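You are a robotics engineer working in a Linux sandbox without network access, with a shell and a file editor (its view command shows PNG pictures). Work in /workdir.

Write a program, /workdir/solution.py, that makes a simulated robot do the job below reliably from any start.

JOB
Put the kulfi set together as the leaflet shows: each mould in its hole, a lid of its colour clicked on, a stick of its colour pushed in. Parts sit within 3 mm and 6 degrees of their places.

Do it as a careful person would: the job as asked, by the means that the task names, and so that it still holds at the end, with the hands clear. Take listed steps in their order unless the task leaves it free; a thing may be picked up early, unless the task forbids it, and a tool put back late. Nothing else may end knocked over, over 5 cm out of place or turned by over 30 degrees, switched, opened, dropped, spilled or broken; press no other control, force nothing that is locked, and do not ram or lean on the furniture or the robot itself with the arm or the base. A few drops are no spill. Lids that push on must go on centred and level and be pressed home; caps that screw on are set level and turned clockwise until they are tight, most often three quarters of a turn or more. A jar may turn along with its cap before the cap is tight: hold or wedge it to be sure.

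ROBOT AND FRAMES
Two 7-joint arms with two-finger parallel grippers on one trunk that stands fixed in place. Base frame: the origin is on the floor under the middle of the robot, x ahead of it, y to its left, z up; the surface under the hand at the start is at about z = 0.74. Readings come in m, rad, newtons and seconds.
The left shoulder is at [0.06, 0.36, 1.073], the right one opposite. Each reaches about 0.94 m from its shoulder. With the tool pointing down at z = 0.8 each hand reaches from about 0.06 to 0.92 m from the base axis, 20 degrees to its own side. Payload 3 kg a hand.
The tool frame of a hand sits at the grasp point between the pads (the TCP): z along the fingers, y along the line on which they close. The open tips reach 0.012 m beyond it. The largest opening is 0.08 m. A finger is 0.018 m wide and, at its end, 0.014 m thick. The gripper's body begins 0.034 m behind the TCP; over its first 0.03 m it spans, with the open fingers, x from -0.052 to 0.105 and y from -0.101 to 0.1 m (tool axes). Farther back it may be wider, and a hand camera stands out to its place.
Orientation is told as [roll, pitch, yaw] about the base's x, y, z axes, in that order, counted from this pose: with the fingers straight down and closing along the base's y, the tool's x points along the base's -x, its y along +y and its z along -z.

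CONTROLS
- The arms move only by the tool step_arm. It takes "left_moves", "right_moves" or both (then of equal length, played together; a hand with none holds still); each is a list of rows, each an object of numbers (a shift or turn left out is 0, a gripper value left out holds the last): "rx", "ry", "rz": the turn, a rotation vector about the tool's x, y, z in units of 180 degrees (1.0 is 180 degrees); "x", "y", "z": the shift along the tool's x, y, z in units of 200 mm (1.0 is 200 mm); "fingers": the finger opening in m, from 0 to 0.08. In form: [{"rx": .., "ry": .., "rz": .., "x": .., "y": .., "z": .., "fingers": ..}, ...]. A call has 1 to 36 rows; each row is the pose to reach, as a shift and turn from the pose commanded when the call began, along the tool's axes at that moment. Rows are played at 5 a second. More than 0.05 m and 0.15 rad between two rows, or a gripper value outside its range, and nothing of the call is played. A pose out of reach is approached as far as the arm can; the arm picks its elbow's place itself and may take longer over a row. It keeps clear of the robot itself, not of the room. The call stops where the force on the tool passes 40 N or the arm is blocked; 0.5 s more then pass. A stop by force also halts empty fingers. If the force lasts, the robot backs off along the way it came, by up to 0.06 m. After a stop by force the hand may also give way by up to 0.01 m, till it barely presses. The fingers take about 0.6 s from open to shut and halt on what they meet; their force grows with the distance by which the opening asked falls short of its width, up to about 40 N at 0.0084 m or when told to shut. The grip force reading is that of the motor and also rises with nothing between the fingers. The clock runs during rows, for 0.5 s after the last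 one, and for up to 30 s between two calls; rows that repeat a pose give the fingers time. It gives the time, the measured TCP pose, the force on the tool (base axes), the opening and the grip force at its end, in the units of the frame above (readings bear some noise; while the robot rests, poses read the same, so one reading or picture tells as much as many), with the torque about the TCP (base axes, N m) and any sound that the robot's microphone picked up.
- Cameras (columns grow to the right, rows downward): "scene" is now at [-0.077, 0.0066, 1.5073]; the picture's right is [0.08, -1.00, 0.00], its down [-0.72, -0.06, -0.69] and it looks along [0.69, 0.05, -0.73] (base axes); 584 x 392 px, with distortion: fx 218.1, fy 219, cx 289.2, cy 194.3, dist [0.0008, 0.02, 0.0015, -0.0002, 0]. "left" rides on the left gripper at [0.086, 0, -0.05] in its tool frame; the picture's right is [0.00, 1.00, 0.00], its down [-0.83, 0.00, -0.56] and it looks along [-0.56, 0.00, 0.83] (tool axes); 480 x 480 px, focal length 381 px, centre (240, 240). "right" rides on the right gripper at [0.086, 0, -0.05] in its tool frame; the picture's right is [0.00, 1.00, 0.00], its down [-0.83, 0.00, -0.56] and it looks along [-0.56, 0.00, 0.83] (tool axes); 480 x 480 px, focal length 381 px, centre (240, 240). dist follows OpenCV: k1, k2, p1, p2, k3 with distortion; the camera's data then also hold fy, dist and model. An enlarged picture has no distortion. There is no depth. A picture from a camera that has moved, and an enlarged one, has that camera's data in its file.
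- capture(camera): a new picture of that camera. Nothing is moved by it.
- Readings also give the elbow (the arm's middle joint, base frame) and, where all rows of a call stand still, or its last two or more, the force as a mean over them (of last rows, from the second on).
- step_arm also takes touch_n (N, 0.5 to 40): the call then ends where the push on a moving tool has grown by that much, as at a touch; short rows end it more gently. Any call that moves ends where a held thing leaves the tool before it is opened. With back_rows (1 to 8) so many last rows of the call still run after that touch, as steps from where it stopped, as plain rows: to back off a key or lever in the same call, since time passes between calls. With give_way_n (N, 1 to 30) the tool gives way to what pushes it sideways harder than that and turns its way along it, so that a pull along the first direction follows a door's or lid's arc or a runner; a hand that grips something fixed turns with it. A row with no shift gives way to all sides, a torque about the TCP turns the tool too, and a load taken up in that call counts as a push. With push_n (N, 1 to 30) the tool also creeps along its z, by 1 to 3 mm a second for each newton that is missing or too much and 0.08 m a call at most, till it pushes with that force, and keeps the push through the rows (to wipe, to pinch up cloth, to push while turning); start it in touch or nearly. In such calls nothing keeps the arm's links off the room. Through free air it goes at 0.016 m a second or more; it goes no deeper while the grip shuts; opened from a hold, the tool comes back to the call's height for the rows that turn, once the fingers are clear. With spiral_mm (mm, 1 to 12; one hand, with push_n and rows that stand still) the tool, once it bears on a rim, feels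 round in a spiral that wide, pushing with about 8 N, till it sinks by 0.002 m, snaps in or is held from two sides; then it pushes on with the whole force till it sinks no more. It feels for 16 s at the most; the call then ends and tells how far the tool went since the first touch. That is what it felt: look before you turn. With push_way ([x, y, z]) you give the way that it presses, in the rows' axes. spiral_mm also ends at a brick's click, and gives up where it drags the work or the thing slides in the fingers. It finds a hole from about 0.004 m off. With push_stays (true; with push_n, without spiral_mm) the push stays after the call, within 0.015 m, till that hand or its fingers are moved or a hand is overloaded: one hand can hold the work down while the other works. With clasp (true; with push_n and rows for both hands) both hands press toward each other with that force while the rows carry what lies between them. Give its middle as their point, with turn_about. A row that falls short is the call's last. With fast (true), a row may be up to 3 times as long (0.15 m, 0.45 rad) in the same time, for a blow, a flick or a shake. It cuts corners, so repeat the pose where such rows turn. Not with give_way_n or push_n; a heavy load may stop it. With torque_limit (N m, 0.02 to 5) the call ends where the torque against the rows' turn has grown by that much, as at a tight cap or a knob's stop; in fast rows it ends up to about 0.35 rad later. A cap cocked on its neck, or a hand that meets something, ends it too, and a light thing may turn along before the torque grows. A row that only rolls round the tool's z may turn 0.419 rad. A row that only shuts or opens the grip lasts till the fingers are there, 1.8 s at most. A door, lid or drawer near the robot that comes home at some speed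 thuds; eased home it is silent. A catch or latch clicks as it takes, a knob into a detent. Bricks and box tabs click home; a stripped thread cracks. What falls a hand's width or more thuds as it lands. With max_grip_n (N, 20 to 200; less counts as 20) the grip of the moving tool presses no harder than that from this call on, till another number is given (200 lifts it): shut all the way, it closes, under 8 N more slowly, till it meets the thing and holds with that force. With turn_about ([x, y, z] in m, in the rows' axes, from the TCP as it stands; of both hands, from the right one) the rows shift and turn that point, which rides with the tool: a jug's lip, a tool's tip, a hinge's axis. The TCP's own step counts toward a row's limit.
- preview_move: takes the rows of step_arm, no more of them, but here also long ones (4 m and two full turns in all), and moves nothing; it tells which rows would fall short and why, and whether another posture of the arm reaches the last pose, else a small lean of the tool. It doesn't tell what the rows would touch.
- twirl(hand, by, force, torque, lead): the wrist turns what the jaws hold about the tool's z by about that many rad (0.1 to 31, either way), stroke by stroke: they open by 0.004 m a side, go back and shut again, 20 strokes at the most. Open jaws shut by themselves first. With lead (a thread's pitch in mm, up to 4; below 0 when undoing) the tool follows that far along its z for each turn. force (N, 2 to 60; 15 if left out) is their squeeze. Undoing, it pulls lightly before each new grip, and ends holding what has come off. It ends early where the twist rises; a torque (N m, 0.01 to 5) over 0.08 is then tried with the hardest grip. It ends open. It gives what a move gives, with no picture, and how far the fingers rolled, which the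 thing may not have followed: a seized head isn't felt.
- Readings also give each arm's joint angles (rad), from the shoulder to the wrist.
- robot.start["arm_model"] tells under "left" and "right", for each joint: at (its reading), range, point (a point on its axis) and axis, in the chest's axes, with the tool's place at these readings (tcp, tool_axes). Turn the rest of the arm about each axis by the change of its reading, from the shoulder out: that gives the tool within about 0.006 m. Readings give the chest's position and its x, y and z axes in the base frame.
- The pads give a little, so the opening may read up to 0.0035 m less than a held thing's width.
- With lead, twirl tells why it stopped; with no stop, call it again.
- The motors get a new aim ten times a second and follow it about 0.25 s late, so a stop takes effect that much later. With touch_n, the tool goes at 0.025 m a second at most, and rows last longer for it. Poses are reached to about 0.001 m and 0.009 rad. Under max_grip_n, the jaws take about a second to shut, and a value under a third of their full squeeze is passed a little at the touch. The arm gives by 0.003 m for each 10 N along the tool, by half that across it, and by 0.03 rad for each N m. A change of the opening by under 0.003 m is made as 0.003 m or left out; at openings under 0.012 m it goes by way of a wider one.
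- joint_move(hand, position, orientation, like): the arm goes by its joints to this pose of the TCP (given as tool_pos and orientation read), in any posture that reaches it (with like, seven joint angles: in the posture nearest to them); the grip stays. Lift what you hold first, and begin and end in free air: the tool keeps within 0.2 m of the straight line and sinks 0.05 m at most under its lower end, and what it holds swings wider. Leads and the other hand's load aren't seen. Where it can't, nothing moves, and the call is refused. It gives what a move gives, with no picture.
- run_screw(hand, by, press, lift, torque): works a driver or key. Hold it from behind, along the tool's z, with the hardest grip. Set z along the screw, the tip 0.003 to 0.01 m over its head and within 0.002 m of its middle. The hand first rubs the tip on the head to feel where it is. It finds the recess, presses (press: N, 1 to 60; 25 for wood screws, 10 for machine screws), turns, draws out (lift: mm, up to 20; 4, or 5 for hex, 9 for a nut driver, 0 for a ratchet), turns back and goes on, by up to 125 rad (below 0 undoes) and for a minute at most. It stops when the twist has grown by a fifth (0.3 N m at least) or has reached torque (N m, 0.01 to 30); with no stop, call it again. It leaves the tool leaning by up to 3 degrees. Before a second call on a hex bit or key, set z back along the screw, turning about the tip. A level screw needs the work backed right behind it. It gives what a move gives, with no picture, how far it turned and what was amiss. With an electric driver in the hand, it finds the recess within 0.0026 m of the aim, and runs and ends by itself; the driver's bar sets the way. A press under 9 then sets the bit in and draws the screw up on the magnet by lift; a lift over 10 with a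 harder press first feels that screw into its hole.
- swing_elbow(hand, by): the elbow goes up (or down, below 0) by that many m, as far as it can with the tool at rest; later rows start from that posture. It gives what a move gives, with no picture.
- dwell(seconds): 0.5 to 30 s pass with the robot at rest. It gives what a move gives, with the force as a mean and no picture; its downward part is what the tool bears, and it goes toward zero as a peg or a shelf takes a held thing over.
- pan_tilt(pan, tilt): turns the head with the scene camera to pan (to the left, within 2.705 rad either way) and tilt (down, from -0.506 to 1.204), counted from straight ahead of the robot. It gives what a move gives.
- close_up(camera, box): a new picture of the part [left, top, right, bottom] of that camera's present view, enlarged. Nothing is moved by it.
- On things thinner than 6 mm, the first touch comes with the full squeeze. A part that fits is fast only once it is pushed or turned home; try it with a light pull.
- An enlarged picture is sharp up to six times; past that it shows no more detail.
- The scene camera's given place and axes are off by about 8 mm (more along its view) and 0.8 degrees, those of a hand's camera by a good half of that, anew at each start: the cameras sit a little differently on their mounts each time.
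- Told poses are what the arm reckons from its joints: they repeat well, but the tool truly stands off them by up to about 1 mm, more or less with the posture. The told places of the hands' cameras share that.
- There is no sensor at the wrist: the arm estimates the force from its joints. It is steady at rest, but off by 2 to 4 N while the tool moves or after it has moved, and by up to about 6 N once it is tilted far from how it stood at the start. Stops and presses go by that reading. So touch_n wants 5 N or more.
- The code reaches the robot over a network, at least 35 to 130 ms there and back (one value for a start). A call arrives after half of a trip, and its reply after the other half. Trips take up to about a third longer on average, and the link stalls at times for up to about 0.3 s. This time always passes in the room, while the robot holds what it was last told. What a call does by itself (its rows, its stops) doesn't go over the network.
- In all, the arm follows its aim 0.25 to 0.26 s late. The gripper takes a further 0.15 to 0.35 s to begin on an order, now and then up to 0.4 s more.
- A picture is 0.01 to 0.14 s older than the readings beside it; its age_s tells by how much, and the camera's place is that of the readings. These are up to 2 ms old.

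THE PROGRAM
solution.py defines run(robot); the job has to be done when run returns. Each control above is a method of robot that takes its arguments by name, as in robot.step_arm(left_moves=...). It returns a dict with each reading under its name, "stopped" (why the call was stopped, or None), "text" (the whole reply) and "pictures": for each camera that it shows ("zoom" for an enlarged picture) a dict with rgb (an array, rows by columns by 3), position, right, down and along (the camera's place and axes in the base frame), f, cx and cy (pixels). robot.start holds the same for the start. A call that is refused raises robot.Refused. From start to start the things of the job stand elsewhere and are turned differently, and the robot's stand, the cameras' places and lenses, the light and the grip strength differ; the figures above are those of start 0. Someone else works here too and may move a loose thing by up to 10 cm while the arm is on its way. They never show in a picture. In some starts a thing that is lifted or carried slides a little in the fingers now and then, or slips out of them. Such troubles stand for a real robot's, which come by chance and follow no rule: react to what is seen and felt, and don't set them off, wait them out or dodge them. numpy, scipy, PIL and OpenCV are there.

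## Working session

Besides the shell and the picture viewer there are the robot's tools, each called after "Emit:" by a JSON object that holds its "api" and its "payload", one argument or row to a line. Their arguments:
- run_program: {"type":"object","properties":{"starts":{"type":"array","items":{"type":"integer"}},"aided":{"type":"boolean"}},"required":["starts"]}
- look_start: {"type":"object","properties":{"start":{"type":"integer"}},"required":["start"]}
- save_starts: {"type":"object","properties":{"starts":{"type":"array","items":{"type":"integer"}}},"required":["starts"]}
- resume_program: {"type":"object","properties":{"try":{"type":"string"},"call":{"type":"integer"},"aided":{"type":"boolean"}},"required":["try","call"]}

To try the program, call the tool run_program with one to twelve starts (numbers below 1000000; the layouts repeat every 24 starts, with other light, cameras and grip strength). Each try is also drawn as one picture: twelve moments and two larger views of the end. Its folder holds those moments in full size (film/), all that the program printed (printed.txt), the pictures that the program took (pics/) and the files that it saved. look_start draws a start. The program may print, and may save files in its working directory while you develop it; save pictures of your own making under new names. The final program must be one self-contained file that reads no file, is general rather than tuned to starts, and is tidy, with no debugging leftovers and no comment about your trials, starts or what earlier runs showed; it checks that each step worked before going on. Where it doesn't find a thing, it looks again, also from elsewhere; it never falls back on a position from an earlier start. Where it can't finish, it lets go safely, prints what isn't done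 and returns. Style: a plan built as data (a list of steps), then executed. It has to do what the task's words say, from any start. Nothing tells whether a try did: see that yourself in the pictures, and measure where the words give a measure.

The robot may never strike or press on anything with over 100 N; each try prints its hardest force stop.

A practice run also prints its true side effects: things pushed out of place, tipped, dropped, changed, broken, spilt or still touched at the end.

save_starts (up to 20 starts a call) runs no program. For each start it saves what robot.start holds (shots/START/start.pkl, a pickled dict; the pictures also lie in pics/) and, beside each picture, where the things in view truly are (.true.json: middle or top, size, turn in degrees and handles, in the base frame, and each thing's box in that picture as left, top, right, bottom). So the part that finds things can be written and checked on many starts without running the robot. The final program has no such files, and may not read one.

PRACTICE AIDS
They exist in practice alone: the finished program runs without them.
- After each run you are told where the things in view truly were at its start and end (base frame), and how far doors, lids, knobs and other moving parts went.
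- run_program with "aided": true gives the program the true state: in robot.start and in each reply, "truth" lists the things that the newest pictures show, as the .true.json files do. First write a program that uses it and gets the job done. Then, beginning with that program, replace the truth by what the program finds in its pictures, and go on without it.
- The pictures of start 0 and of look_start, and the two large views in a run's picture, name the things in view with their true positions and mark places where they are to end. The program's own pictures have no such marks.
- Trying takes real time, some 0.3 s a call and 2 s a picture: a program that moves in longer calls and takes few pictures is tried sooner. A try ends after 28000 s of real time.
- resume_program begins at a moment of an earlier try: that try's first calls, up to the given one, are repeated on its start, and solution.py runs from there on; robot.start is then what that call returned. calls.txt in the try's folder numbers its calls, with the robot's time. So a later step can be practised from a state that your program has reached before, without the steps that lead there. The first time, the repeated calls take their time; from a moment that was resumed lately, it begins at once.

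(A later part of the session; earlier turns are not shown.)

```bash
cd /workdir; cat src/c_arms.py src/d_planner.py
```

```text
# ---------------------------------------------------------------- the arms

DOWN = np.diag([-1.0, 1.0, -1.0])   # the tool's axes with the fingers straight down
WRIST_BACK, WRIST_ASIDE, ARM_LENGTH = 0.207, 0.088, 0.719
ROLL_RANGE = 2.865                  # of the wrist, either way from its middle
TOUCH = 7.0                         # N


def tool_axes(yaw, tilt=0.0, roll=0.0):
    """The fingers point down, tilted toward the heading `yaw`; the camera trails behind them."""
    angles = np.stack(np.broadcast_arrays(yaw, -np.asarray(tilt), roll), -1)
    turns = Rotation.from_euler("ZYX", angles.reshape(-1, 3)).as_matrix()
    return turns.reshape(*angles.shape, 3) @ DOWN


def finger_cloud(opening):
    boxes = [lattice((-0.0095, 0.0095), (0.0, 0.0145), (-0.007, 0.012)),
             lattice((-0.0105, 0.0105), (0.018, 0.018), (-0.016, -0.016)),
             lattice((-0.0105, 0.0105), (0.016, 0.026), (-0.034, -0.026))]
    finger = np.vstack(boxes) + [0, opening / 2, 0]
    return np.vstack([finger, finger * [1, -1, 1]])


BODY_CLOUD = np.vstack([
    lattice((-0.021, 0.021), (-0.102, 0.102), (-0.034, -0.034)),
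    *[lattice((x, x), (-0.102, 0.102), (z, z)) for x in (-0.032, 0.032) for z in (-0.06, -0.09)],
    lattice((-0.052, -0.030), (-0.018, 0.018), (-0.044, -0.044)),
    lattice((-0.052, -0.052), (-0.018, 0.018), (-0.086, -0.055)),
    lattice((0.032, 0.096), (-0.016, 0.016), (-0.047, -0.047)),
    lattice((0.108, 0.108), (-0.016, 0.016), (-0.088, -0.058)),
    circle(0.048, -0.11, 20), circle(0.06, -0.16, 20), circle(0.06, -0.22, 20)])


class Hand:
    def __init__(self, robot, side):
        self.robot, self.side = robot, side
        self.sign = 1 if side == "left" else -1
        self.shoulder = np.array([0.06, 0.36 * self.sign, 1.073])
        self.mount = np.zeros(6)
        self.load = None   # the part that it holds, in the tool's axes
        self.width = 0.0   # of the load, between the fingers
        self.heard = ""
        self.bias = Pose(np.zeros(3), np.eye(3))   # from the pose that is read to that of the last picture
        self._read(robot.start)

    def _read(self, reply):
        axes = Rotation.from_euler("xyz", reply[f"{self.side}_orientation"]).as_matrix() @ DOWN
        self.reading = Pose(np.array(reply[f"{self.side}_tool_pos"], float), axes)
        self.pose = Pose(self.reading.at + self.bias.at, self.bias.axes @ axes)
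        self.gap = reply[f"{self.side}_finger_gap"]
        self.joints = reply[f"{self.side}_joint angles"]

    def _play(self, rows, **options):
        return self._note(self.robot.step_arm(**{f"{self.side}_moves": rows}, **options))

    def _note(self, reply):
        self._read(reply)
        self.heard += str(reply.get("heard") or "")
        if self.load and self.gap < self.width - 0.007:
            name, self.load = self.load.name, None
            raise Moved(f"the {name} slipped out of the fingers")
        return reply["stopped"]

    @property
    def held(self):
        return self.pose.to_base(self.load)

    def look(self, scene):
        picture = self.robot.capture(camera=self.side)["pictures"][self.side]
        view = View(picture, self.mount, self.gap, scene, self.load)
        self.pose = view.tool
        self.bias = Pose(self.pose.at - self.reading.at, self.pose.axes @ self.reading.axes.T)
        return view

    def measure_load(self, view):
        """Measures how the part sits in the fingers, also after it has slid or turned there.

        How far a slim part is from the camera shows poorly, so at first it may only slide along its axis.
        """
        held, across = self.held, self.pose.axes[:, 1]
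        frame = np.array([np.cross(across, held.axis), across, held.axis]).T
        pivot = (self.pose.at - held.foot) @ held.axis
        for ahead in (0.005,) if held.kind == "lid" else (0.0, 0.005):
            slack = [ahead, 0.002, 0.005, 0.03, 0.2, 0]
            best = fit([held], [view], slack, (0.002, 0.0015, 0.001, 0.001), frame, pivot)[0]
            if best.support < 0.88:
                guesses = []
                for x, z, angle in itertools.product({-ahead, 0, ahead}, (-0.009, 0), np.linspace(-0.45, 0.45, 7)):
                    axes = turn(across * angle) @ held.axes
                    guesses.append(replace(held, foot=held.at(pivot) + frame @ [x, 0, z] - pivot * axes[:, 2], axes=axes))
                guesses = fit(guesses, [view], slack, (0.008, 0.006, 0.003, 0.0015, 0.001), frame, pivot)
                other = max(guesses, key=lambda guess: guess.support)
                # A glossy mould fades into what lies behind it, so there only a far better fit counts.
                if other.support > best.support + (0.12 if held.kind == "mould" else 0.02):
                    best = other
            if best.support > SURE:
                self.load = self.pose.to_tool(best)
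                return
        raise Trouble(f"the {held.name} does not show in the fingers")

    def spare_reach(self, at, axes):
        along = axes[..., 2]
        wrist = at - WRIST_BACK * along - self.shoulder
        ahead = np.sum(wrist * along, -1)
        return ARM_LENGTH - np.hypot(ahead, length(wrist - ahead[..., None] * along) - WRIST_ASIDE)

    def in_reach(self, pose):
        """The pose, drawn toward the shoulder as far as the arm needs."""
        while self.spare_reach(pose.at, pose.axes) < 0.012:
            pose = pose.shifted(0.005 * unit(self.shoulder - pose.at) * [1, 1, 0])
        return pose

    @property
    def winding(self):
        """How far the upper arm has turned about itself."""
        return abs(self.joints[2])

    def unwind(self):
        """Brings the elbow back over the line from the shoulder to the hand, which points down in free air."""
        swung = -self.sign * bearing(self.pose.at - self.shoulder)
        self._note(self.robot.joint_move(hand=self.side, position=self.pose.at.tolist(), orientation=[0, 0, 0],
                                         like=[swung, -0.2, 0, 2.3, 0, 1.0, swung]))

    def easy_yaw(self, at):
        """The yaw in the middle of the wrist's range."""
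        return bearing(at - self.shoulder) - self.sign * np.pi / 4

    def fingers(self, opening, force=200):
        self._play([{"fingers": opening}], max_grip_n=force)

    def follow(self, poses, step=0.045, fingers=None, **options):
        """Moves in straight lines through the poses; tells why it stopped, or None."""
        line = []
        for start, end in zip([self.pose] + poses, poses):
            twist = start.turn_to(end)
            count = int(max(length(end.at - start.at) / step, length(twist) / 0.14)) + 1
            line += [Pose(start.at + (end.at - start.at) * share, start.axes @ turn(twist * share))
                     for share in np.arange(1, count + 1) / count]
        self.heard = ""
        while line:
            count = next((k for k, pose in enumerate(line[:36]) if length(self.pose.turn_to(pose)) > 2.8), 36)
            rows = []
            for pose in line[:count]:
                values = np.r_[(pose.at - self.pose.at) @ self.pose.axes / 0.2, self.pose.turn_to(pose) / np.pi]
                rows.append(dict(zip(("x", "y", "z", "rx", "ry", "rz"), values.tolist())))
                if fingers is not None:
                    rows[-1]["fingers"] = fingers
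            stopped = self._play(rows, **options)
            if stopped:
                return stopped
            line = line[count:]
        return None

    def go(self, poses, **options):
        """Follows the poses and makes sure that the last is reached."""
        goal = poses[-1]
        for _ in range(3):
            stopped = self.follow(poses, **options)
            if stopped:
                raise Moved(f"the {self.side} hand {stopped}")
            if length(goal.at - self.pose.at) < 0.004 and length(self.pose.turn_to(goal)) < 0.015:
                return
            poses = [goal]
        if length(goal.at - self.pose.at) > 0.008:
            raise Trouble(f"the {self.side} hand fell short of its goal")

    def lower(self, goal):
        """Feels its way down to the goal, and stays just clear of what it meets there."""
        if length((goal.at - self.pose.at)[:2]) > 0.006:
            self.go([goal.at_height(self.pose.at[2])])
        if self.follow([goal], touch_n=TOUCH):
            if self.pose.at[2] - goal.at[2] > 0.003:
                raise Moved(f"the {self.side} hand met something on its way down")
            self.follow([self.pose.shifted(0.001 * UP)])

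    def over(self, pose, floor):
        """The pose, raised till the hand and its load are above the floor."""
        cloud = np.vstack([finger_cloud(0.08), BODY_CLOUD, *(pieces(self.load) if self.load else [])])
        return pose.at_height(max(pose.at[2], floor - (cloud @ pose.axes[2]).min()))

    def travel(self, goal, things, fingers=None):
        """Rises above the things, goes across and comes down at the goal."""
        floor = floor_over(things)
        ends, turning = [], []
        for pose in (self.pose, goal):
            yaw, pitch, roll = Rotation.from_matrix(pose.axes @ DOWN).as_euler("ZYX")
            at, easy = self.over(pose, floor).at, self.easy_yaw(pose.at)
            out = (at - self.shoulder) * [1, 1, 0]
            ends.append(np.r_[at, easy + wrap(yaw - easy), -pitch, roll])
            turning.append(np.r_[at - unit(out) * max(0, length(out) - 0.73), ends[-1][3], 0, 0])
        for marks in (ends, [ends[0], *turning, ends[1]]):   # straight, or by where it turns freely
            line = []
            for start, end in zip(marks, marks[1:]):
                count = int(max(length(end[:3] - start[:3]) / 0.04, length(end[3:] - start[3:]) / 0.13)) + 1
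                line += [self.over(Pose(mark[:3], tool_axes(*mark[3:])), floor)
                         for mark in np.linspace(start, end, count + 1)[bool(line):]]
            at, axes = np.array([pose.at for pose in line]), np.array([pose.axes for pose in line])
            room = clearance(at[:, None] + BODY_CLOUD @ np.swapaxes(axes, 1, 2), things).min(1)
            ease = np.minimum(self.spare_reach(at, axes), room)
            if ease.min() > min(0.02, ease[0], ease[-1]) - 0.002:
                break
        self.go([line[0]] + line + [line[-1], goal], fingers=fingers)

    def placing(self, goal, axes):
        """The pose, turned little from `axes`, that brings the load to the goal."""
        axes = swing(axes @ self.load.axis, goal.axis) @ axes
        return Pose(goal.foot - axes @ self.load.foot, axes)


# ---------------------------------------------------------------- planning grasps

PICK_MARGIN, RELEASE_MARGIN = 0.007, 0.004   # between a finger and the part
STAND_OPENING = 0.055                        # puts a finger in each of two holes
TILTS = np.radians(np.arange(-60, 61, 2.5))
YAWS = np.radians(np.arange(0, 360, 10))
FALLEN = 0.1                                 # a part that leans more is not upright


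def awkwardness(hand, at, yaws, tilts, opening, things):
    """A cost for each pose of the hand: infinite out of reach or in collision, near 0 at ease."""
    axes = tool_axes(yaws, tilts)
    at = np.broadcast_to(at, axes.shape[:-1])
    reach = hand.spare_reach(at, axes)
    roll = np.abs(wrap(yaws - hand.easy_yaw(at)))
    possible = (reach > 0.003) & (roll < ROLL_RANGE - 0.3)
    room = np.zeros(reach.shape)
    if possible.any():
        body, tips = (at[possible, None] + cloud @ np.swapaxes(axes[possible], 1, 2)
                      for cloud in (BODY_CLOUD, finger_cloud(opening)))
        above_table = body[..., 2].min(1) - TABLE
        room[possible] = np.min([clearance(body, things).min(1) - 0.002,
                                 clearance(tips, things).min(1), above_table], axis=0)
    cost = (2 * (1 - room / 0.014).clip(0) ** 2 + 2 * (1 - reach / 0.035).clip(0) ** 2
            + 2 * tilts ** 2 + 0.02 * roll ** 2)
    return np.where(possible & (room > 0.002), cost, np.inf)


@dataclass
class Grasp:
    hand: Hand
    cost: float
    pose: Pose
    width: float
    load: Thing


@dataclass
class Transfer:
    """A grasp, and the tool's axes when it has brought the part to the goal."""
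    grasp: Grasp
    cost: float
    goal: Thing
    axes: np.ndarray


def grips(part):
    """Where fingers take a part: (point, width, how far beyond the TCP, what the tips stay above, cost)."""
    ground = heights(part)[0]
    ground = TABLE if ground < TABLE + 0.004 else ground
    if part.kind == "stick":
        return [(part.at(0.076), 0.013, 0.0, ground, 0.0)]
    if part.kind == "mould":
        return [(part.at(0.072), 0.042, 0.0, ground, 0.0) if part.lean < 2.3 else
                (part.at(0.018), 0.031, 0.0, ground, 0.0)]
    if part.lean > FALLEN:
        return [(part.at(0.0055), 0.050, 0.007, ground, 0.0)]
    return [(part.at(0.0085), 0.050, 0.0, ground, 0.0), (part.at(0.015), 0.016, 0.0, ground + 0.010, 1.2)]


def grasps(hand, part, things):
    """For every tilt of the hand, its easiest grasps of the part."""
    tilts = TILTS[::2] if part.lean < FALLEN else TILTS
    if np.sin(part.lean) < FALLEN:
        choices = [YAWS]
    else:   # the fingers close across the part's axis
        choices = bearing(part.axis) + np.array([[0], [np.pi]])
    found = []
    for (point, width, depth, ground, extra), yaws in itertools.product(grips(part), choices):
        axes = tool_axes(yaws, tilts[:, None])
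        at = point - depth * axes[..., 2]
        lowest = ground + 0.0018 + 0.012 * np.cos(tilts) + 0.009 * np.abs(np.sin(tilts))
        at[..., 2] = np.maximum(at[..., 2], lowest[:, None])
        costs = awkwardness(hand, at, yaws, tilts[:, None], width + 2 * PICK_MARGIN, things) + extra
        for row, column in enumerate(costs.argmin(1)):
            if np.isfinite(costs[row, column]):
                pose = Pose(at[row, column], axes[row, column])
                found.append(Grasp(hand, costs[row, column], pose, width, pose.to_tool(part)))
    return found


def best_transfer(options, goal, things):
    """The easiest way to the goal, of which the place and the lean count, with one of the grasps."""
    best = None
    for grasp in sorted(options, key=lambda option: option.cost):
        if best and best.cost < grasp.cost:
            break
        upright = np.arctan2(-grasp.load.axis[0], -grasp.load.axis[2])
        tilt = upright - np.sign(upright) * goal.lean
        if abs(tilt) <= TILTS.max():
            axes = tool_axes(YAWS, tilt)
            at = goal.middle - axes @ grasp.load.middle
            costs = grasp.cost + awkwardness(grasp.hand, at, YAWS, tilt, grasp.width + 2 * RELEASE_MARGIN, things)
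            k = costs.argmin()
            if costs[k] < (best.cost if best else np.inf):
                axis = heading(YAWS[k]) * np.sign(upright) * np.sin(goal.lean) + UP * np.cos(goal.lean)
                best = Transfer(grasp, costs[k], goal.posed(goal.middle, axis), axes[k])
    return best


def cheapest(options):
    return min(filter(None, options), key=lambda option: option.cost, default=None)


def stand_rim(foot, yaw):
    """Points round the foot of the stand, for any number of its places."""
    edge = lattice((-STAND_HALF[0], STAND_HALF[0]), (-STAND_HALF[1], STAND_HALF[1]), (0, 0))
    edge = edge[np.isclose(np.abs(edge[:, :2]), STAND_HALF).any(1)][::2]
    return foot[..., None, :] + edge @ np.swapaxes(tool_axes(yaw) @ DOWN, -1, -2)


def stand_way(stand, shift, twist):
    """The stand's places on its way: the feet and the yaws."""
    shares = np.linspace(0, 1, 9)
    return stand.foot + shares[:, None] * shift, stand.yaw + shares * twist


def plan_stand(stand, hands, fixtures, parts):
    """Where both hands reach all holes with ease: the shift, the twist and the parts in the way."""
    steps = np.arange(-12, 13) * 0.015
    moves = np.array([(x, y, 0, twist) for x in steps[steps < 0.05] for y in steps
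                      for twist in np.radians(np.arange(-90, 91, 10))])
    holes = np.c_[HOLES, np.zeros(len(HOLES))] @ np.swapaxes(tool_axes(stand.yaw + moves[:, 3]) @ DOWN, 1, 2)
    holes += (stand.foot + moves[:, :3])[:, None]
    costs = 3 * length(moves[:, :3]) + 0.15 * np.abs(moves[:, 3]) + 0.3 * (length(moves) > 1e-6)
    for hand in hands:
        costs += np.mean(((length((holes - hand.shoulder)[..., :2]) - 0.77).clip(0) / 0.035) ** 2, axis=1)
    rims = stand_rim(stand.foot + moves[:, :3], stand.yaw + moves[:, 3])
    front = min(thing.foot[0] for thing in fixtures + parts) - 0.02
    costs[(clearance(rims, fixtures).min(1) < 0.014) | (rims[..., 0].min(1) < front)] += 1e3
    still = length(moves).argmin()
    best = costs[still] % 1e3, np.zeros(3), 0.0, []
    for k in np.argsort(costs)[:1500]:
        if costs[k] >= best[0]:
            break
        feet, yaws = stand_way(stand, moves[k, :3], moves[k, 3])
        rims = stand_rim(feet, yaws)
        room = clearance(rims, fixtures).min(1)
        if room[1:].min() < min(0.012, room[0]):
            continue
        swept = [replace(stand, foot=foot, axes=turn(UP * yaw)) for foot, yaw in zip(feet[1:], yaws[1:])]
        room = clearance(np.array([part.middle for part in parts]) * [1, 1, 0], swept, 0.1)
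        blocking = [part for part, free in zip(parts, room) if free < RADIUS[part.kind] + 0.012]
        if costs[k] + 0.5 * len(blocking) < best[0]:
            best = costs[k] + 0.5 * len(blocking), moves[k, :3], moves[k, 3], blocking
    return best[1:]


def plan_stand_grasp(stand, shift, twist, hands, things):
    """A hand and its poses that carry the stand along its way by a web between two holes."""
    feet, yaws = stand_way(stand, shift, twist)
    options = []
    for hand, (a, b), sense, tilt in itertools.product(hands, itertools.combinations(HOLES, 2), (1, -1),
                                                       np.radians([0, 10, 20, -10, -20])):
        if length(a - b) < 0.08:
            web = np.r_[(a + b) / 2, HEIGHT["stand"]]
            at = feet + tool_axes(yaws) @ DOWN @ web
            tool_yaws = yaws + bearing(a - b) + sense * np.pi / 2
            rolls = wrap(tool_yaws - hand.easy_yaw(at))
            if np.abs(np.diff(rolls)).max() < 1:
                cost = awkwardness(hand, at, tool_yaws, np.array(tilt), STAND_OPENING, things).max() + 8 * length(web[:2])
                options.append((cost, hand, [Pose(*pose) for pose in zip(at, tool_axes(tool_yaws, tilt))]))
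    cost, hand, poses = min(options, key=lambda option: option[0])
    if not np.isfinite(cost):
        raise Trouble("no hand can take the stand")
    return hand, poses
```

```bash
cd /workdir; sed -n 145,270p src/b_vision.py
```

```text
    orders = [cv2.convexHull(np.float32(flat), returnPoints=False)[:, 0] for flat in flats]
    points, normals, owners = [], [], []
    borders = []
    for k, (cloud, flat, order) in enumerate(zip(clouds, flats, orders)):
        start, end = order, np.roll(order, -1)
        sides = flat[end] - flat[start]
        lengths = np.linalg.norm(sides, axis=1) + 1e-9
        outward = np.c_[sides[:, 1], -sides[:, 0]] / lengths[:, None]
        borders.append((outward, np.sum(outward * flat[start], axis=1)))
        ends = np.cumsum(lengths)
        marks = np.arange(0.5, ends[-1], max(2.5, ends[-1] / 160))
        side = np.searchsorted(ends, marks)
        rest = ((ends[side] - marks) / lengths[side])[:, None]
        points.append(cloud[start[side]] * rest + cloud[end[side]] * (1 - rest))
        normals.append(outward[side])
        owners.append(np.full(len(side), k))
    points, normals, owners = map(np.concatenate, (points, normals, owners))
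    flat = view.project(points)
    keep = (points - part.foot) @ part.axis > part.sunk - 1e-6
    for k, (outward, limits) in enumerate(borders):
        keep &= (owners == k) | ((flat @ outward.T - limits).max(1) > 2)
    return points[keep], normals[keep]


def brinks(thing, points, walls, view):
    """Of the points on a top's edges, those whose walls face away from the camera, with normals."""
    points, walls = thing.to_base(points), walls @ thing.axes.T
    away = np.sum(walls * unit(points - view.at), axis=1) > -0.03
    points, walls = points[away], walls[away]
    flat = view.project(points)
    along = view.project(points + np.cross(thing.axis, walls) * 1e-3) - flat
    normals = unit(np.c_[along[:, 1], -along[:, 0]] + 1e-12)
    sides = np.sum(normals * (view.project(points + walls * 1e-3) - flat), axis=1)
    return points, normals * np.where(sides < 0, -1, 1)[:, None]


def mouth_outline(mould, view):
    ring = circle(1.0, 0.0, 100)
    return brinks(mould, ring * MOUTH_RADIUS + UP * HEIGHT["mould"], -ring, view)


def stand_outline(stand, view):
    top = HEIGHT["stand"]
    ring = circle(1.0, 0.0, 36)
    points = [np.r_[hole, top] + ring * HOLE_RADIUS for hole in HOLES]
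    walls = [-ring] * len(HOLES)
    for k, sign in itertools.product((0, 1), (1, -1)):
        edge = np.full((30, 3), top)
        edge[:, k] = sign * STAND_HALF[k]
        edge[:, 1 - k] = np.linspace(-0.95, 0.95, 30) * STAND_HALF[1 - k]
        points.append(edge)
        walls.append(np.tile(np.eye(3)[k] * sign, (30, 1)))
    return brinks(stand, np.vstack(points), np.vstack(walls), view)


def find_edges(thing, view, reach):
    """Looks across the thing's outline, up to `reach` (m) to each side, for its true edge.

    Gives the outline's points that show, their normals, how far out (px) the edge lies,
    and whether one was found.
    """
    found = [(np.zeros((0, 3)), np.zeros((0, 2)), np.zeros(0), np.zeros(0, bool))]
    middle = thing.middle
    depth = view.local(middle)[2]
    size = (0.14 if thing.kind == "stand" else 0.05) * view.f / max(depth, 1e-3)
    if depth > 0.055 and np.abs(view.project(middle) - view.centre).max() < view.centre.max() + size:
        outlines = [stand_outline if thing.kind == "stand" else part_outline]
        if thing.kind == "mould" and depth < 0.25 and thing.axis @ unit(view.at - thing.at(0.08)) > 0.2:
            outlines.append(mouth_outline)
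        found += [edges_along(outline, thing, view, reach, view.f / depth) for outline in outlines]
    return [np.concatenate(column) for column in zip(*filter(None, found))]


def edges_along(outline, thing, view, reach, scale):
    points, normals = outline(thing, view)
    if len(points) < 6:
        return None
    paint = LABEL.get(thing.colour, GREY)
    blind = view.blind.astype(np.uint8)
    flat = view.project(points)
    tests = flat[:, None] + normals[:, None] * np.array([-4, 0, 4])[:, None]
    shows = ~sample(blind, tests, 1).any(1) & view.shows(points, thing.key)
    shows &= np.isin(sample(view.labels, tests)[:, 0], (GREY, paint, LABEL["wood"] if paint else GREY))
    if shows.sum() < 6:
        return None
    points, normals, flat = points[shows], normals[shows], flat[shows]

    span = max(3.0, reach * scale)
    pad = max(8, round(0.008 * scale))   # this and the shifts below count half pixels
    steps = np.arange(-2 * np.ceil(span) - pad, 2 * np.ceil(span) + pad + 1) / 2
    line = flat[:, None] + normals[:, None] * steps[:, None]
    aside = normals[:, None, ::-1] * [1, -1]
    colour = sum(sample(view.rgb, line + aside * k, smooth=True) for k in (-1, 0, 1)) / 3
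    own = sample(view.labels, line, UNSEEN) == paint
    tinted = sample(view.tints, line, UNSEEN) == paint
    hidden = sample(blind, line, 1) > 0

    def shifted(values, by):
        return values[:, pad + by:len(steps) - pad + by]

    fall = shifted(colour, -2) - shifted(colour, 2)
    if outline is stand_outline:
        strength = fall.mean(-1)
        right = shifted(own, -6) & (shifted(colour, -6).min(-1) > 0.75)
    elif outline is mouth_outline:
        strength = fall.mean(-1)
        right = shifted(tinted, -3)
    else:
        chroma = fall - fall.mean(-1, keepdims=True)
        strength = np.linalg.norm(chroma, axis=-1) + 0.5 * np.abs(fall.mean(-1))
        # A mould's glossy wall turns grey toward its outline, so its colour may lie farther in.
        depths = (3, 6, pad // 2, pad) if thing.kind == "mould" else (3, 6)
        right = np.any([shifted(tinted, -by) for by in depths], axis=0) & ~shifted(own, 4) & ~shifted(own, 7)
    right &= ~shifted(hidden, -4) & ~shifted(hidden, 4) & (strength > 0.035)
    right[:, 1:-1] &= (strength[:, 1:-1] >= strength[:, :-2]) & (strength[:, 1:-1] >= strength[:, 2:])
    right[:, [0, -1]] = False
    steps = steps[pad:-pad]
    score = right * np.sqrt(np.abs(strength)) * np.exp(-0.7 * (steps / span) ** 2)
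    rows, best = np.arange(len(points)), np.clip(score.argmax(1), 1, len(steps) - 2)
    before, peak, after = (strength[rows, best + k] for k in (-1, 0, 1))
    between = np.clip(0.25 * (after - before) / np.maximum(2 * peak - before - after, 1e-6), -0.5, 0.5)
    return points, normals, steps[best] + between, score.max(1) > 0


def fit(things, views, slack, reaches=(0.006, 0.003, 0.0015, 0.001), frame=np.eye(3), pivot=None, mounts=False):
    """Moves copies of the things so that their outlines match the pictures.
```

```bash
cd /workdir; cat src/e_job.py
```

```text
# ---------------------------------------------------------------- looking at the table

# Views of the whole table, for the left hand: the camera's x and y, and the yaw (degrees).
SURVEY = [(0.46, 0.00, 0), (0.60, 0.10, 10), (0.62, 0.32, 0), (0.50, 0.50, -10), (0.44, 0.26, 0)]
# Views round a point: yaw and tilt (degrees), how far to miss it (ahead, left), the tool's height.
ROUND_VIEWS = [(-70, 0, -0.03, 0, 0.15), (-30, -20, 0, 0.04, 0.16), (0, 12, -0.05, -0.03, 0.15),
               (35, -20, 0.02, -0.03, 0.19), (70, 0, 0, 0.03, 0.14), (0, 0, -0.06, 0, 0.21)]
IN_SEAT = [0.0007, 0.0007, 0.004, 0.02, 0.02, 0]
KINDS = list(SHAPES)


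class Bench:
    """What is known of the table, and the ways to find it out."""

    def __init__(self, robot):
        self.robot = robot
        self.hands = [Hand(robot, "left"), Hand(robot, "right")]
        self.stand = self.rack = self.leaflet = None
        self.colours = []               # of the holes, in the order of HOLES
        self.parts = {}                 # those in sight that no hand holds, by kind and colour
        self.home = set()
        self.spots = np.zeros((0, 3))   # places on the table where a part may be put down
        self.surveys = 0
        self.surveyed = False           # nothing has been touched since the last survey

    def things(self, but=None):
        things = [self.stand, self.rack, self.leaflet, *self.parts.values()]
        return [thing for thing in things if thing and thing.key != but]

    def loose(self, *kinds):
        return [part for key, part in self.parts.items() if key not in self.home and part.kind in kinds]

    def round_seat(self, key):
        """The things that a hand has to keep clear of when it fits the part."""
        return [thing for thing in self.things(but=key) if thing.colour != key[1] or thing.key not in self.home]

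    def holder(self):
        return next((hand for hand in self.hands if hand.load), None)

    def seat(self, key):
        kind, colour = key
        foot = self.stand.to_base(np.r_[HOLES[self.colours.index(colour)], SEATED_FOOT[kind]])
        return Thing(kind, colour, foot, sunk=0.0 if kind == "lid" else ENTRY[kind])

    def set_stand(self, stand):
        self.stand = replace(stand, foot=np.r_[stand.foot[:2], TABLE], axes=turn(UP * stand.yaw))
        self.parts.update({key: self.seat(key) for key in self.home})

    def face_stand(self):
        """The empty stand is alike both ways round: the leaflet's top row is to go to its far side."""
        if not self.home and self.stand.axes[0, 1] < 0:
            self.set_stand(replace(self.stand, axes=turn(UP * np.pi) @ self.stand.axes))

    def park(self, hand):
        """Takes a hand out of the way; with a load it stays over the table."""
        rest = np.array([0.36, 0.55 * hand.sign, 1.12])
        if hand.load:
            rest = self.spots[length(self.spots - [0.55, 0.8 * hand.sign, TABLE]).argmin()] + 0.28 * UP
        if length(hand.pose.at - rest) > 0.02:
            hand.travel(Pose(rest, DOWN), self.things())
            if hand.winding > 0.4:
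                hand.unwind()

    def travel(self, hand, goal, fingers=None):
        self.park(self.hands[hand is self.hands[0]])
        if hand.winding > 1.4:
            self.park(hand)
        hand.travel(goal, self.things(), fingers)

    def look(self, hand):
        return hand.look(self.things())

    def survey(self):
        """Pictures of the whole table, each time from somewhat else."""
        ahead, tilt = [(0.0, -14), (0.04, -8), (-0.04, -22)][self.surveys % 3]
        self.surveys += 1
        views = []
        for hand in sorted(self.hands, key=lambda hand: -hand.pose.at[0]):
            for x, y, yaw in SURVEY:
                axes = tool_axes(np.radians(yaw) * hand.sign, np.radians(tilt))
                camera = np.array([x + ahead, 0.02 + y * hand.sign, 1.21])
                self.travel(hand, Pose(camera - axes @ CAMERA_AT, axes), None if hand.load else 0.08)
                views.append(hand.look([]))
        return views

    def look_round(self, hand, point):
        """Close pictures of a point from several sides."""
        views = []
        for yaw, tilt, ahead, left, height in ROUND_VIEWS:
            yaw = np.clip(np.radians(yaw), *(hand.easy_yaw(point) + np.radians([-120, 120])))
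            axes = tool_axes(yaw, np.radians(tilt))
            sight, camera = axes @ CAMERA_AXES[:, 2], axes @ CAMERA_AT
            at = point + turn(UP * yaw) @ [ahead, left, 0] - camera
            at += sight * (TABLE + height - at[2]) / sight[2]
            for back in (0.0, 0.04, 0.08, 0.14):
                pose = hand.over(Pose(at - back * unit(at - hand.shoulder), axes), floor_over(self.things()))
                room = clearance(pose.at + BODY_CLOUD @ axes.T, self.things()).min()
                if min(hand.spare_reach(pose.at, axes), room) > 0.015:
                    self.travel(hand, pose, None if hand.load else 0.08)
                    views.append(hand.look([]))
                    break
        return views

    def learn_table(self):
        """Calibrates the hand cameras on what they see, reads the leaflet and finds the set."""
        far = self.survey()
        stand = find_stand(far)
        maps = paint_maps(far, [stand])
        parts = [find_upright(key, far, maps) for key in itertools.product(KINDS[:2], COLOURS)]
        parts = [part for part in parts if part]
        if not parts:
            raise Trouble("no parts are in sight")
        close = []
        for hand in self.hands[::-1]:
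            nearest = min(parts, key=lambda part: length(part.foot - [0.62, 0.27 * hand.sign, TABLE]))
            close.append(self.look_round(hand, nearest.middle))
        views = far + close[0] + close[1]
        things = fit([stand] + parts, views, resting, (0.012, 0.008, 0.005, 0.003, 0.0015, 0.001), mounts=True)
        for own in close:
            supports = [thing.support for thing in fit(things, own, resting, (0.003, 0.0015, 0.001, 0.001), mounts=True)]
            if sum(share > 0.7 for share in supports) < 2:
                raise Trouble("the cameras could not be calibrated")

        readings = [reading for reading in map(read_leaflet, views) if reading]
        if not readings or any(colours != readings[0][0] for colours, _ in readings):
            raise Trouble("the leaflet could not be read")
        self.colours, self.leaflet = readings[0]
        self.set_stand(things[0])
        self.parts = {}
        self.find_all(far)
        hull = cv2.convexHull(np.float32([thing.foot[:2] for thing in self.things()]))
        self.spots = np.array([(x, y, TABLE) for x in np.arange(*WORK_AREA[:2], 0.02)
                               for y in np.arange(*WORK_AREA[2:], 0.02)
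                               if cv2.pointPolygonTest(hull, (x, y), True) > -0.01])

    def find_all(self, views):
        """Makes sure of everything that is known, and looks for the rest."""
        self.rack = find_rack(views)
        self.find_stand_again(views)
        for view in views:
            view.scene = [self.stand, self.rack]
        kept = fit(self.loose(*KINDS), views, resting) if self.loose(*KINDS) else []
        self.parts = {part.key: part for part in kept if part.support > SURE}
        self.check_seated(views)
        maps = paint_maps(views, self.things())
        for key in self.missing():
            part = find_upright(key, views, maps)
            if part and part.support > (SURE if key[0] == "stick" else 0.65):
                self.parts[key] = part
        for key in self.missing():
            self.search(key, views)
        self.surveyed = True

    def missing(self):
        held = [hand.load.key for hand in self.hands if hand.load]
        return [key for key in itertools.product(KINDS, COLOURS) if key not in self.parts and key not in held]

    def find_stand_again(self, views):
        """Of its old place and the likeliest new one, either way round, the one that it and its parts bear out."""
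        found = find_stand(views)
        options = []
        for stand in (self.stand, found, replace(found, axes=turn(UP * np.pi) @ found.axes)):
            self.set_stand(stand)
            for view in views:
                view.scene = [self.stand] + [self.seat(key) for key in self.home]
            self.set_stand(fit([self.stand], views, resting, (0.003, 0.0015, 0.001))[0])
            seated = [support(self.seat(key), views, 0.003) for key in self.home]
            options.append((self.stand.support + sum(seated), self.stand))
        evidence, stand = max(options, key=lambda option: option[0])
        self.set_stand(stand)
        self.face_stand()
        if evidence < SURE:
            raise Moved("the stand was not found")

    def check_seated(self, views):
        """Strikes off the parts, from the top of each stack down, that do not show in their seats."""
        for key in sorted(self.home, key=lambda key: -KINDS.index(key[0])):
            if key[0] != "mould" or ("lid", key[1]) not in self.home:
                for view in views:
                    view.scene = [self.stand] + [self.seat(other) for other in self.home]
                seat = self.seat(key)
                part = fit([seat], views, [0.002, 0.002, 0.002, 0.02, 0.02, 0], (0.003, 0.0015, 0.001))[0]
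                if part.support < 0.8 * SURE or length(part.foot - seat.foot) > 0.006:
                    self.home.remove(key)
        self.parts.update({key: self.seat(key) for key in self.home})

    def search(self, key, views):
        """Looks closely at each unexplained spot of the part's colour."""
        for point in find_paint(key[1], views, paint_maps(views, self.things())):
            hand = min(self.hands, key=lambda hand: length(point - hand.shoulder) + 0.15 * bool(hand.load))
            close = self.look_round(hand, point)
            part = find_fallen(key, point, close, paint_maps(close, self.things()))
            if part and part.support > 0.8 * SURE:
                self.parts[key] = part
                return

    def sight(self, hand, thing, needed=True):
        """The thing as a new picture shows it.  Unless it is needed, it may be hidden."""
        view = self.look(hand)
        if not needed and view.shows(np.vstack(pieces(thing)), thing.key).mean() < 0.4:
            return thing
        seen = fit([thing], [view], close_by)[0]
        if seen.support < SURE:
            raise Moved(f"the {thing.name} is not where it was")
        view.scene = self.things(but=thing.key) + [seen]
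        if needed and not self.surveyed and stray_paint(view, seen.middle):
            raise Moved(f"something has come near the {thing.name}")
        return seen

    def measure_seat(self, key, view):
        """Where the part has to go: a mould by the stand, the others by the part that takes them."""
        seat = self.seat(key)
        below = self.stand if key[0] == "mould" else self.seat((KINDS[KINDS.index(key[0]) - 1], key[1]))
        seen = fit([below], [view], close_by)[0]
        if seen.support < SURE:
            raise Moved(f"the {below.name} is not where it was")
        if not self.surveyed and stray_paint(view, seat.middle):
            raise Moved(f"something has come near the seat of the {seat.name}")
        if key[0] == "mould":
            self.set_stand(seen)
        return replace(seat, foot=seen.to_base((seat.foot - below.foot) @ below.axes))


# ---------------------------------------------------------------- handling

GRIP_FORCE = {"mould": 28, "lid": 200, "stick": 200}           # N; 200 is the full squeeze
PRESS_FORCE = {"mould": 10, "lid": 26, "stick": 14}
LOOK_HEIGHT = {"mould": 0.107, "lid": 0.075, "stick": 0.107}   # of a held part over its seat
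# Where a part is tried in turn: off its measured seat, along the hand's heading and across it.
TRIES = 0.001 * np.array([(0, 0), (0, 0), (-1, 0), (1, 0), (0, 1), (0, -1), (-2, 0), (2, 0)])


class Job(Bench):
    """The ways to take parts and to fit them."""

    def backed(self, hand, pose, height):
        """The pose drawn back along the fingers, to where the camera sees its place from above the things."""
        height = max(height, hand.over(pose, floor_over(self.things())).at[2] - pose.at[2])
        return hand.in_reach(pose.shifted(pose.axes[:, 2] * height / pose.axes[2, 2]))

    def rise(self, hand):
        hand.go([hand.over(hand.pose, floor_over(self.things()))], step=0.025)

    def pick(self, grasp):
        hand, pose, part = grasp.hand, grasp.pose, self.parts[grasp.load.key]
        self.travel(hand, self.backed(hand, pose, 0.09), grasp.width + 2 * PICK_MARGIN)
        for stage, height in enumerate((max(heights(part)[1] + 0.028, pose.at[2]), pose.at[2], None)):
            seen = self.sight(hand, part, needed=stage == 0)
            between = (pose.at - part.foot) @ part.axis
            pose = pose.shifted((seen.at(between) - part.at(between)) * [1, 1, 0])
            part = self.parts[part.key] = seen
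            if height:
                hand.lower(pose.at_height(height))
        if length((pose.at - hand.pose.at)[:2]) > 0.001:
            hand.lower(pose.at_height(hand.pose.at[2]))
        self.surveyed = False
        hand.fingers(0.0, GRIP_FORCE[part.kind])
        if not -0.005 < hand.gap - grasp.width < 0.002:
            hand.fingers(grasp.width + 2 * PICK_MARGIN)
            raise Moved(f"the fingers did not close on the {part.name}")
        load = hand.pose.to_tool(replace(self.parts.pop(part.key), sunk=0.0))
        load.foot[1] -= load.at(between)[1]
        hand.load, hand.width = load, grasp.width
        self.rise(hand)
        hand.measure_load(self.look(hand))

    def release(self, hand):
        part, hand.load = hand.held, None
        self.parts[part.key] = part
        hand.fingers(hand.width + 2 * RELEASE_MARGIN)
        self.rise(hand)

    def put_down(self, transfer):
        """Sets the load down on the table."""
        hand, goal = transfer.grasp.hand, transfer.goal
        self.travel(hand, self.backed(hand, hand.placing(goal, transfer.axes), 0.09))
        view = self.look(hand)
        hand.measure_load(view)
        if not self.surveyed and stray_paint(view, goal.middle):
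            raise Moved(f"something lies where the {goal.name} was to go")
        pose = hand.placing(goal, transfer.axes)
        hand.lower(pose.shifted(0.008 * UP))
        hand.follow([pose.shifted(-0.006 * UP)], step=0.003, touch_n=TOUCH)
        self.surveyed = False
        self.release(hand)
        self.parts[goal.key] = self.sight(hand, goal)

    def let_go(self, hand):
        """Leaves the load, however it is held, on the freest spot of the table."""
        room = clearance(self.spots, self.things(), 0.14) - (length((self.spots - hand.shoulder)[:, :2]) > 0.75)
        pose = Pose(self.spots[room.argmax()], DOWN)
        self.travel(hand, hand.over(pose, floor_over(self.things())))
        hand.follow([hand.over(pose, TABLE - 0.01)], step=0.01, touch_n=TOUCH)
        self.release(hand)

    def insert(self, transfer):
        """Lines the load up with its seat, lowers it in, presses it home and looks at it."""
        hand, key = transfer.grasp.hand, transfer.goal.key
        kind = key[0]
        yaw = turn(UP * bearing(transfer.axes[:, 1]))
        for ahead, across in TRIES:
            look = self.backed(hand, hand.placing(self.seat(key), transfer.axes), LOOK_HEIGHT[kind])
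            if kind == "stick":   # so that it does not show against its own lid
                look = hand.in_reach(look.shifted(0.035 * yaw[:, 0] * np.sign(yaw[:, 0] @ (hand.shoulder - look.at))))
            self.travel(hand, look)
            view = self.look(hand)
            hand.measure_load(view)
            seat = self.measure_seat(key, view)
            pose = hand.placing(seat, transfer.axes).shifted(yaw @ [across, ahead, 0])
            if angle_between(pose.axes[:, 2], transfer.axes[:, 2]) > 0.1:
                return   # it has turned in the fingers, so the way has to be planned anew
            hover = pose.shifted(UP * (ENTRY[kind] + 0.008))
            hand.go([pose.at_height(hand.pose.at[2])], step=0.02)
            if hand.follow([hover], touch_n=TOUCH):
                continue
            view = self.look(hand)
            if kind == "lid" and support(view.held, [view]) < SURE:
                continue   # it has slid on the way down
            if hand.follow([hover, hover, pose.shifted(-0.008 * UP)], step=0.01, touch_n=TOUCH):
                if hand.held.foot[2] - seat.foot[2] < ENTRY[kind] / 2:
                    break
        else:
            raise Trouble(f"the {seat.name} does not go in")
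        self.surveyed = False
        clicked = self.press(hand, PRESS_FORCE[kind])
        self.release(hand)
        part = self.parts[key] = fit([seat], [self.look(hand)], IN_SEAT)[0]
        if part.support < SURE:
            raise Moved(f"the {seat.name} does not show in its seat")
        if part.foot[2] - seat.foot[2] > 0.0025 or (kind == "lid" and not clicked):
            self.press_from_above(part)
        self.home.add(key)
        self.parts[key] = self.seat(key)

    @staticmethod
    def press(hand, force):
        """Presses straight down; tells whether a click has been heard."""
        heard = hand.heard
        hand.follow([hand.pose.shifted(-0.03 * UP)], step=0.0015, touch_n=force)
        return "snap" in heard + hand.heard

    def press_from_above(self, part):
        """Presses a part home with the shut fingertips."""
        things = self.things(but=part.key)
        tips = part.at(HEIGHT[part.kind])
        options = []
        for hand, tilt in itertools.product(self.hands, TILTS[::2]):
            axes = tool_axes(YAWS, tilt)
            at = tips - axes @ [0.009 * np.sign(round(tilt, 2)), 0, 0.012]
            costs = awkwardness(hand, at, YAWS, tilt, 0.0, things)
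            options.append(Grasp(hand, costs.min(), Pose(at[costs.argmin()], axes[costs.argmin()]), 0.0, part))
        best = cheapest(options)
        hand = best.hand
        self.travel(hand, self.backed(hand, best.pose, 0.06), 0.0)
        seen = self.sight(hand, part)
        hand.lower(best.pose.shifted(seen.foot - part.foot + 0.006 * UP))
        clicked = self.press(hand, PRESS_FORCE[part.kind] + 6)
        self.rise(hand)
        if part.kind == "lid" and not clicked:
            raise Trouble(f"the {part.name} did not click")

    # ------------------------------------------------------------ choosing the way

    def grasps(self, key, things):
        hand = self.holder()
        if hand:
            return [Grasp(hand, 0.0, hand.pose, hand.width, hand.load)]
        if key not in self.parts:
            raise Moved(f"the {key[1]} {key[0]} is not in sight")
        return [grasp for hand in self.hands for grasp in grasps(hand, self.parts[key], things)]

    def detour(self, key, future=()):
        """The easiest transfer to a free spot of the table from where the part can go on."""
        things = self.things(but=key)
        options = self.grasps(key, things)
        if not options or key[0] == "stick":
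            return None
        later = things + list(future)
        room = clearance(self.spots, later, 0.14)
        spans = np.array([length((self.spots - hand.shoulder)[:, :2]) for hand in self.hands])
        found = []
        for lean in (0.0, np.pi / 2):   # what lies upside down is first laid on its side
            for hand, span in zip(self.hands, spans):
                own = [grasp for grasp in options if grasp.hand is hand]
                merit = room - 0.3 * (spans.max(0) - 0.76).clip(0) - 0.3 * (span - 0.7).clip(0)
                merit[(span > 0.77) | (room < RADIUS[key[0]] + 0.025)] = -np.inf
                for _ in range(4 if own else 0):
                    spot = self.spots[merit.argmax()]
                    upright = Thing(*key, spot)
                    goal = set_on_table(upright.posed(spot, turn([0, lean, 0]) @ UP))
                    there = np.isfinite(merit.max()) and best_transfer(own, goal, things)
                    if there:
                        again = [grasp for other in self.hands for grasp in grasps(other, there.goal, later)]
                        onward = best_transfer(again, upright if lean else self.seat(key), self.round_seat(key))
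                        found.append(onward and replace(there, cost=there.cost + onward.cost + 1))
                    merit[length(self.spots - spot) < 0.07] = -np.inf
            if any(found) or (key in self.parts and self.parts[key].lean < 1.8):
                break
        return cheapest(found)

    def move_aside(self, key, future=()):
        for _ in range(2):
            transfer = self.detour(key, future)
            if not transfer:
                raise Trouble(f"found no way to move the {key[1]} {key[0]} aside")
            if self.holder():
                return self.put_down(transfer)
            self.pick(transfer.grasp)

    def free_hands(self, but=None):
        hand = self.holder()
        if hand and hand.load.key != but:
            transfer = self.detour(hand.load.key)
            self.put_down(transfer) if transfer else self.let_go(hand)

    # ------------------------------------------------------------ the steps

    def draw_stand_near(self):
        """Brings the stand to where both hands reach its holes, if they do not already."""
        self.free_hands()
        fixtures = [self.rack, self.leaflet] + self.loose("stick")
        for _ in range(len(self.parts)):
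            shift, twist, blocking = plan_stand(self.stand, self.hands, fixtures, self.loose("mould", "lid"))
            if not blocking:
                break
            way = [replace(self.stand, foot=foot, axes=turn(UP * yaw))
                   for foot, yaw in zip(*stand_way(self.stand, shift, twist))]
            self.move_aside(blocking[0].key, way[2::2])
        if length(shift) + abs(twist) < 1e-6:
            return
        hand, poses = plan_stand_grasp(self.stand, shift, twist, self.hands, self.things(but=self.stand.key))
        held = poses[0].to_tool(self.stand)
        self.travel(hand, self.backed(hand, poses[0], 0.10), STAND_OPENING)
        stand = self.stand
        for height in (0.03, 0.0):
            stand = self.sight(hand, stand)
            axes = stand.axes @ held.axes.T
            hand.lower(Pose(stand.foot - axes @ held.foot, axes).at_height(poses[0].at[2] + height))
        self.surveyed = False
        hand.fingers(0.0)
        if not 0.029 < hand.gap < 0.040:
            hand.fingers(STAND_OPENING)
            raise Moved("the fingers did not close on the stand")
        try:
            hand.go([pose.shifted(0.004 * UP) for pose in [hand.pose] + poses[1:]], step=0.015)
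            hand.follow([hand.pose.shifted(-0.012 * UP)], step=0.003, touch_n=TOUCH)
        finally:
            self.set_stand(hand.pose.to_base(held))
            hand.fingers(STAND_OPENING)
        hand.go([hand.pose.shifted(0.1 * UP)], step=0.025)
        self.set_stand(self.sight(hand, self.stand))
        self.face_stand()

    def clear_stand(self):
        """Moves away the lids that the filled stand would keep the hands from."""
        self.free_hands()
        moulds = [self.seat(("mould", colour)) for colour in self.colours]
        for lid in self.loose("lid"):
            if length(lid.foot - self.stand.foot) < 0.25:
                things = [thing for thing in self.things(but=lid.key) if thing.kind != "mould"] + moulds
                if min((grasp.cost for grasp in self.grasps(lid.key, things)), default=np.inf) > 1.2:
                    transfer = self.detour(lid.key, moulds)
                    if transfer:
                        self.move_aside(lid.key, moulds)

    def assemble(self, kind, colour):
        key = kind, colour
        self.free_hands(but=key)
        if self.holder():
            self.holder().measure_load(self.look(self.holder()))
        for _ in range(10):
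            direct = best_transfer(self.grasps(key, self.things(but=key)), self.seat(key), self.round_seat(key))
            transfer = direct if direct and direct.cost < 2.0 else cheapest([direct, self.detour(key)])
            if not transfer:
                break
            if not self.holder():
                self.pick(transfer.grasp)
            elif transfer is direct:
                self.insert(transfer)
            else:
                self.put_down(transfer)
            if key in self.home:
                return
        raise Trouble(f"found no way to bring the {colour} {kind} to its seat")

    def check_set(self):
        """Looks the finished set over from all round."""
        hand = min(self.hands, key=lambda hand: length(self.stand.foot - hand.shoulder))
        views = self.look_round(hand, self.stand.at(0.09))
        count = len(self.home)
        self.find_stand_again(views)
        self.check_seated(views)
        if len(self.home) < count:
            raise Moved("a part is no longer in its seat")



    def withdraw(self):
        self.free_hands()
        for hand in self.hands:
            self.park(hand)
```

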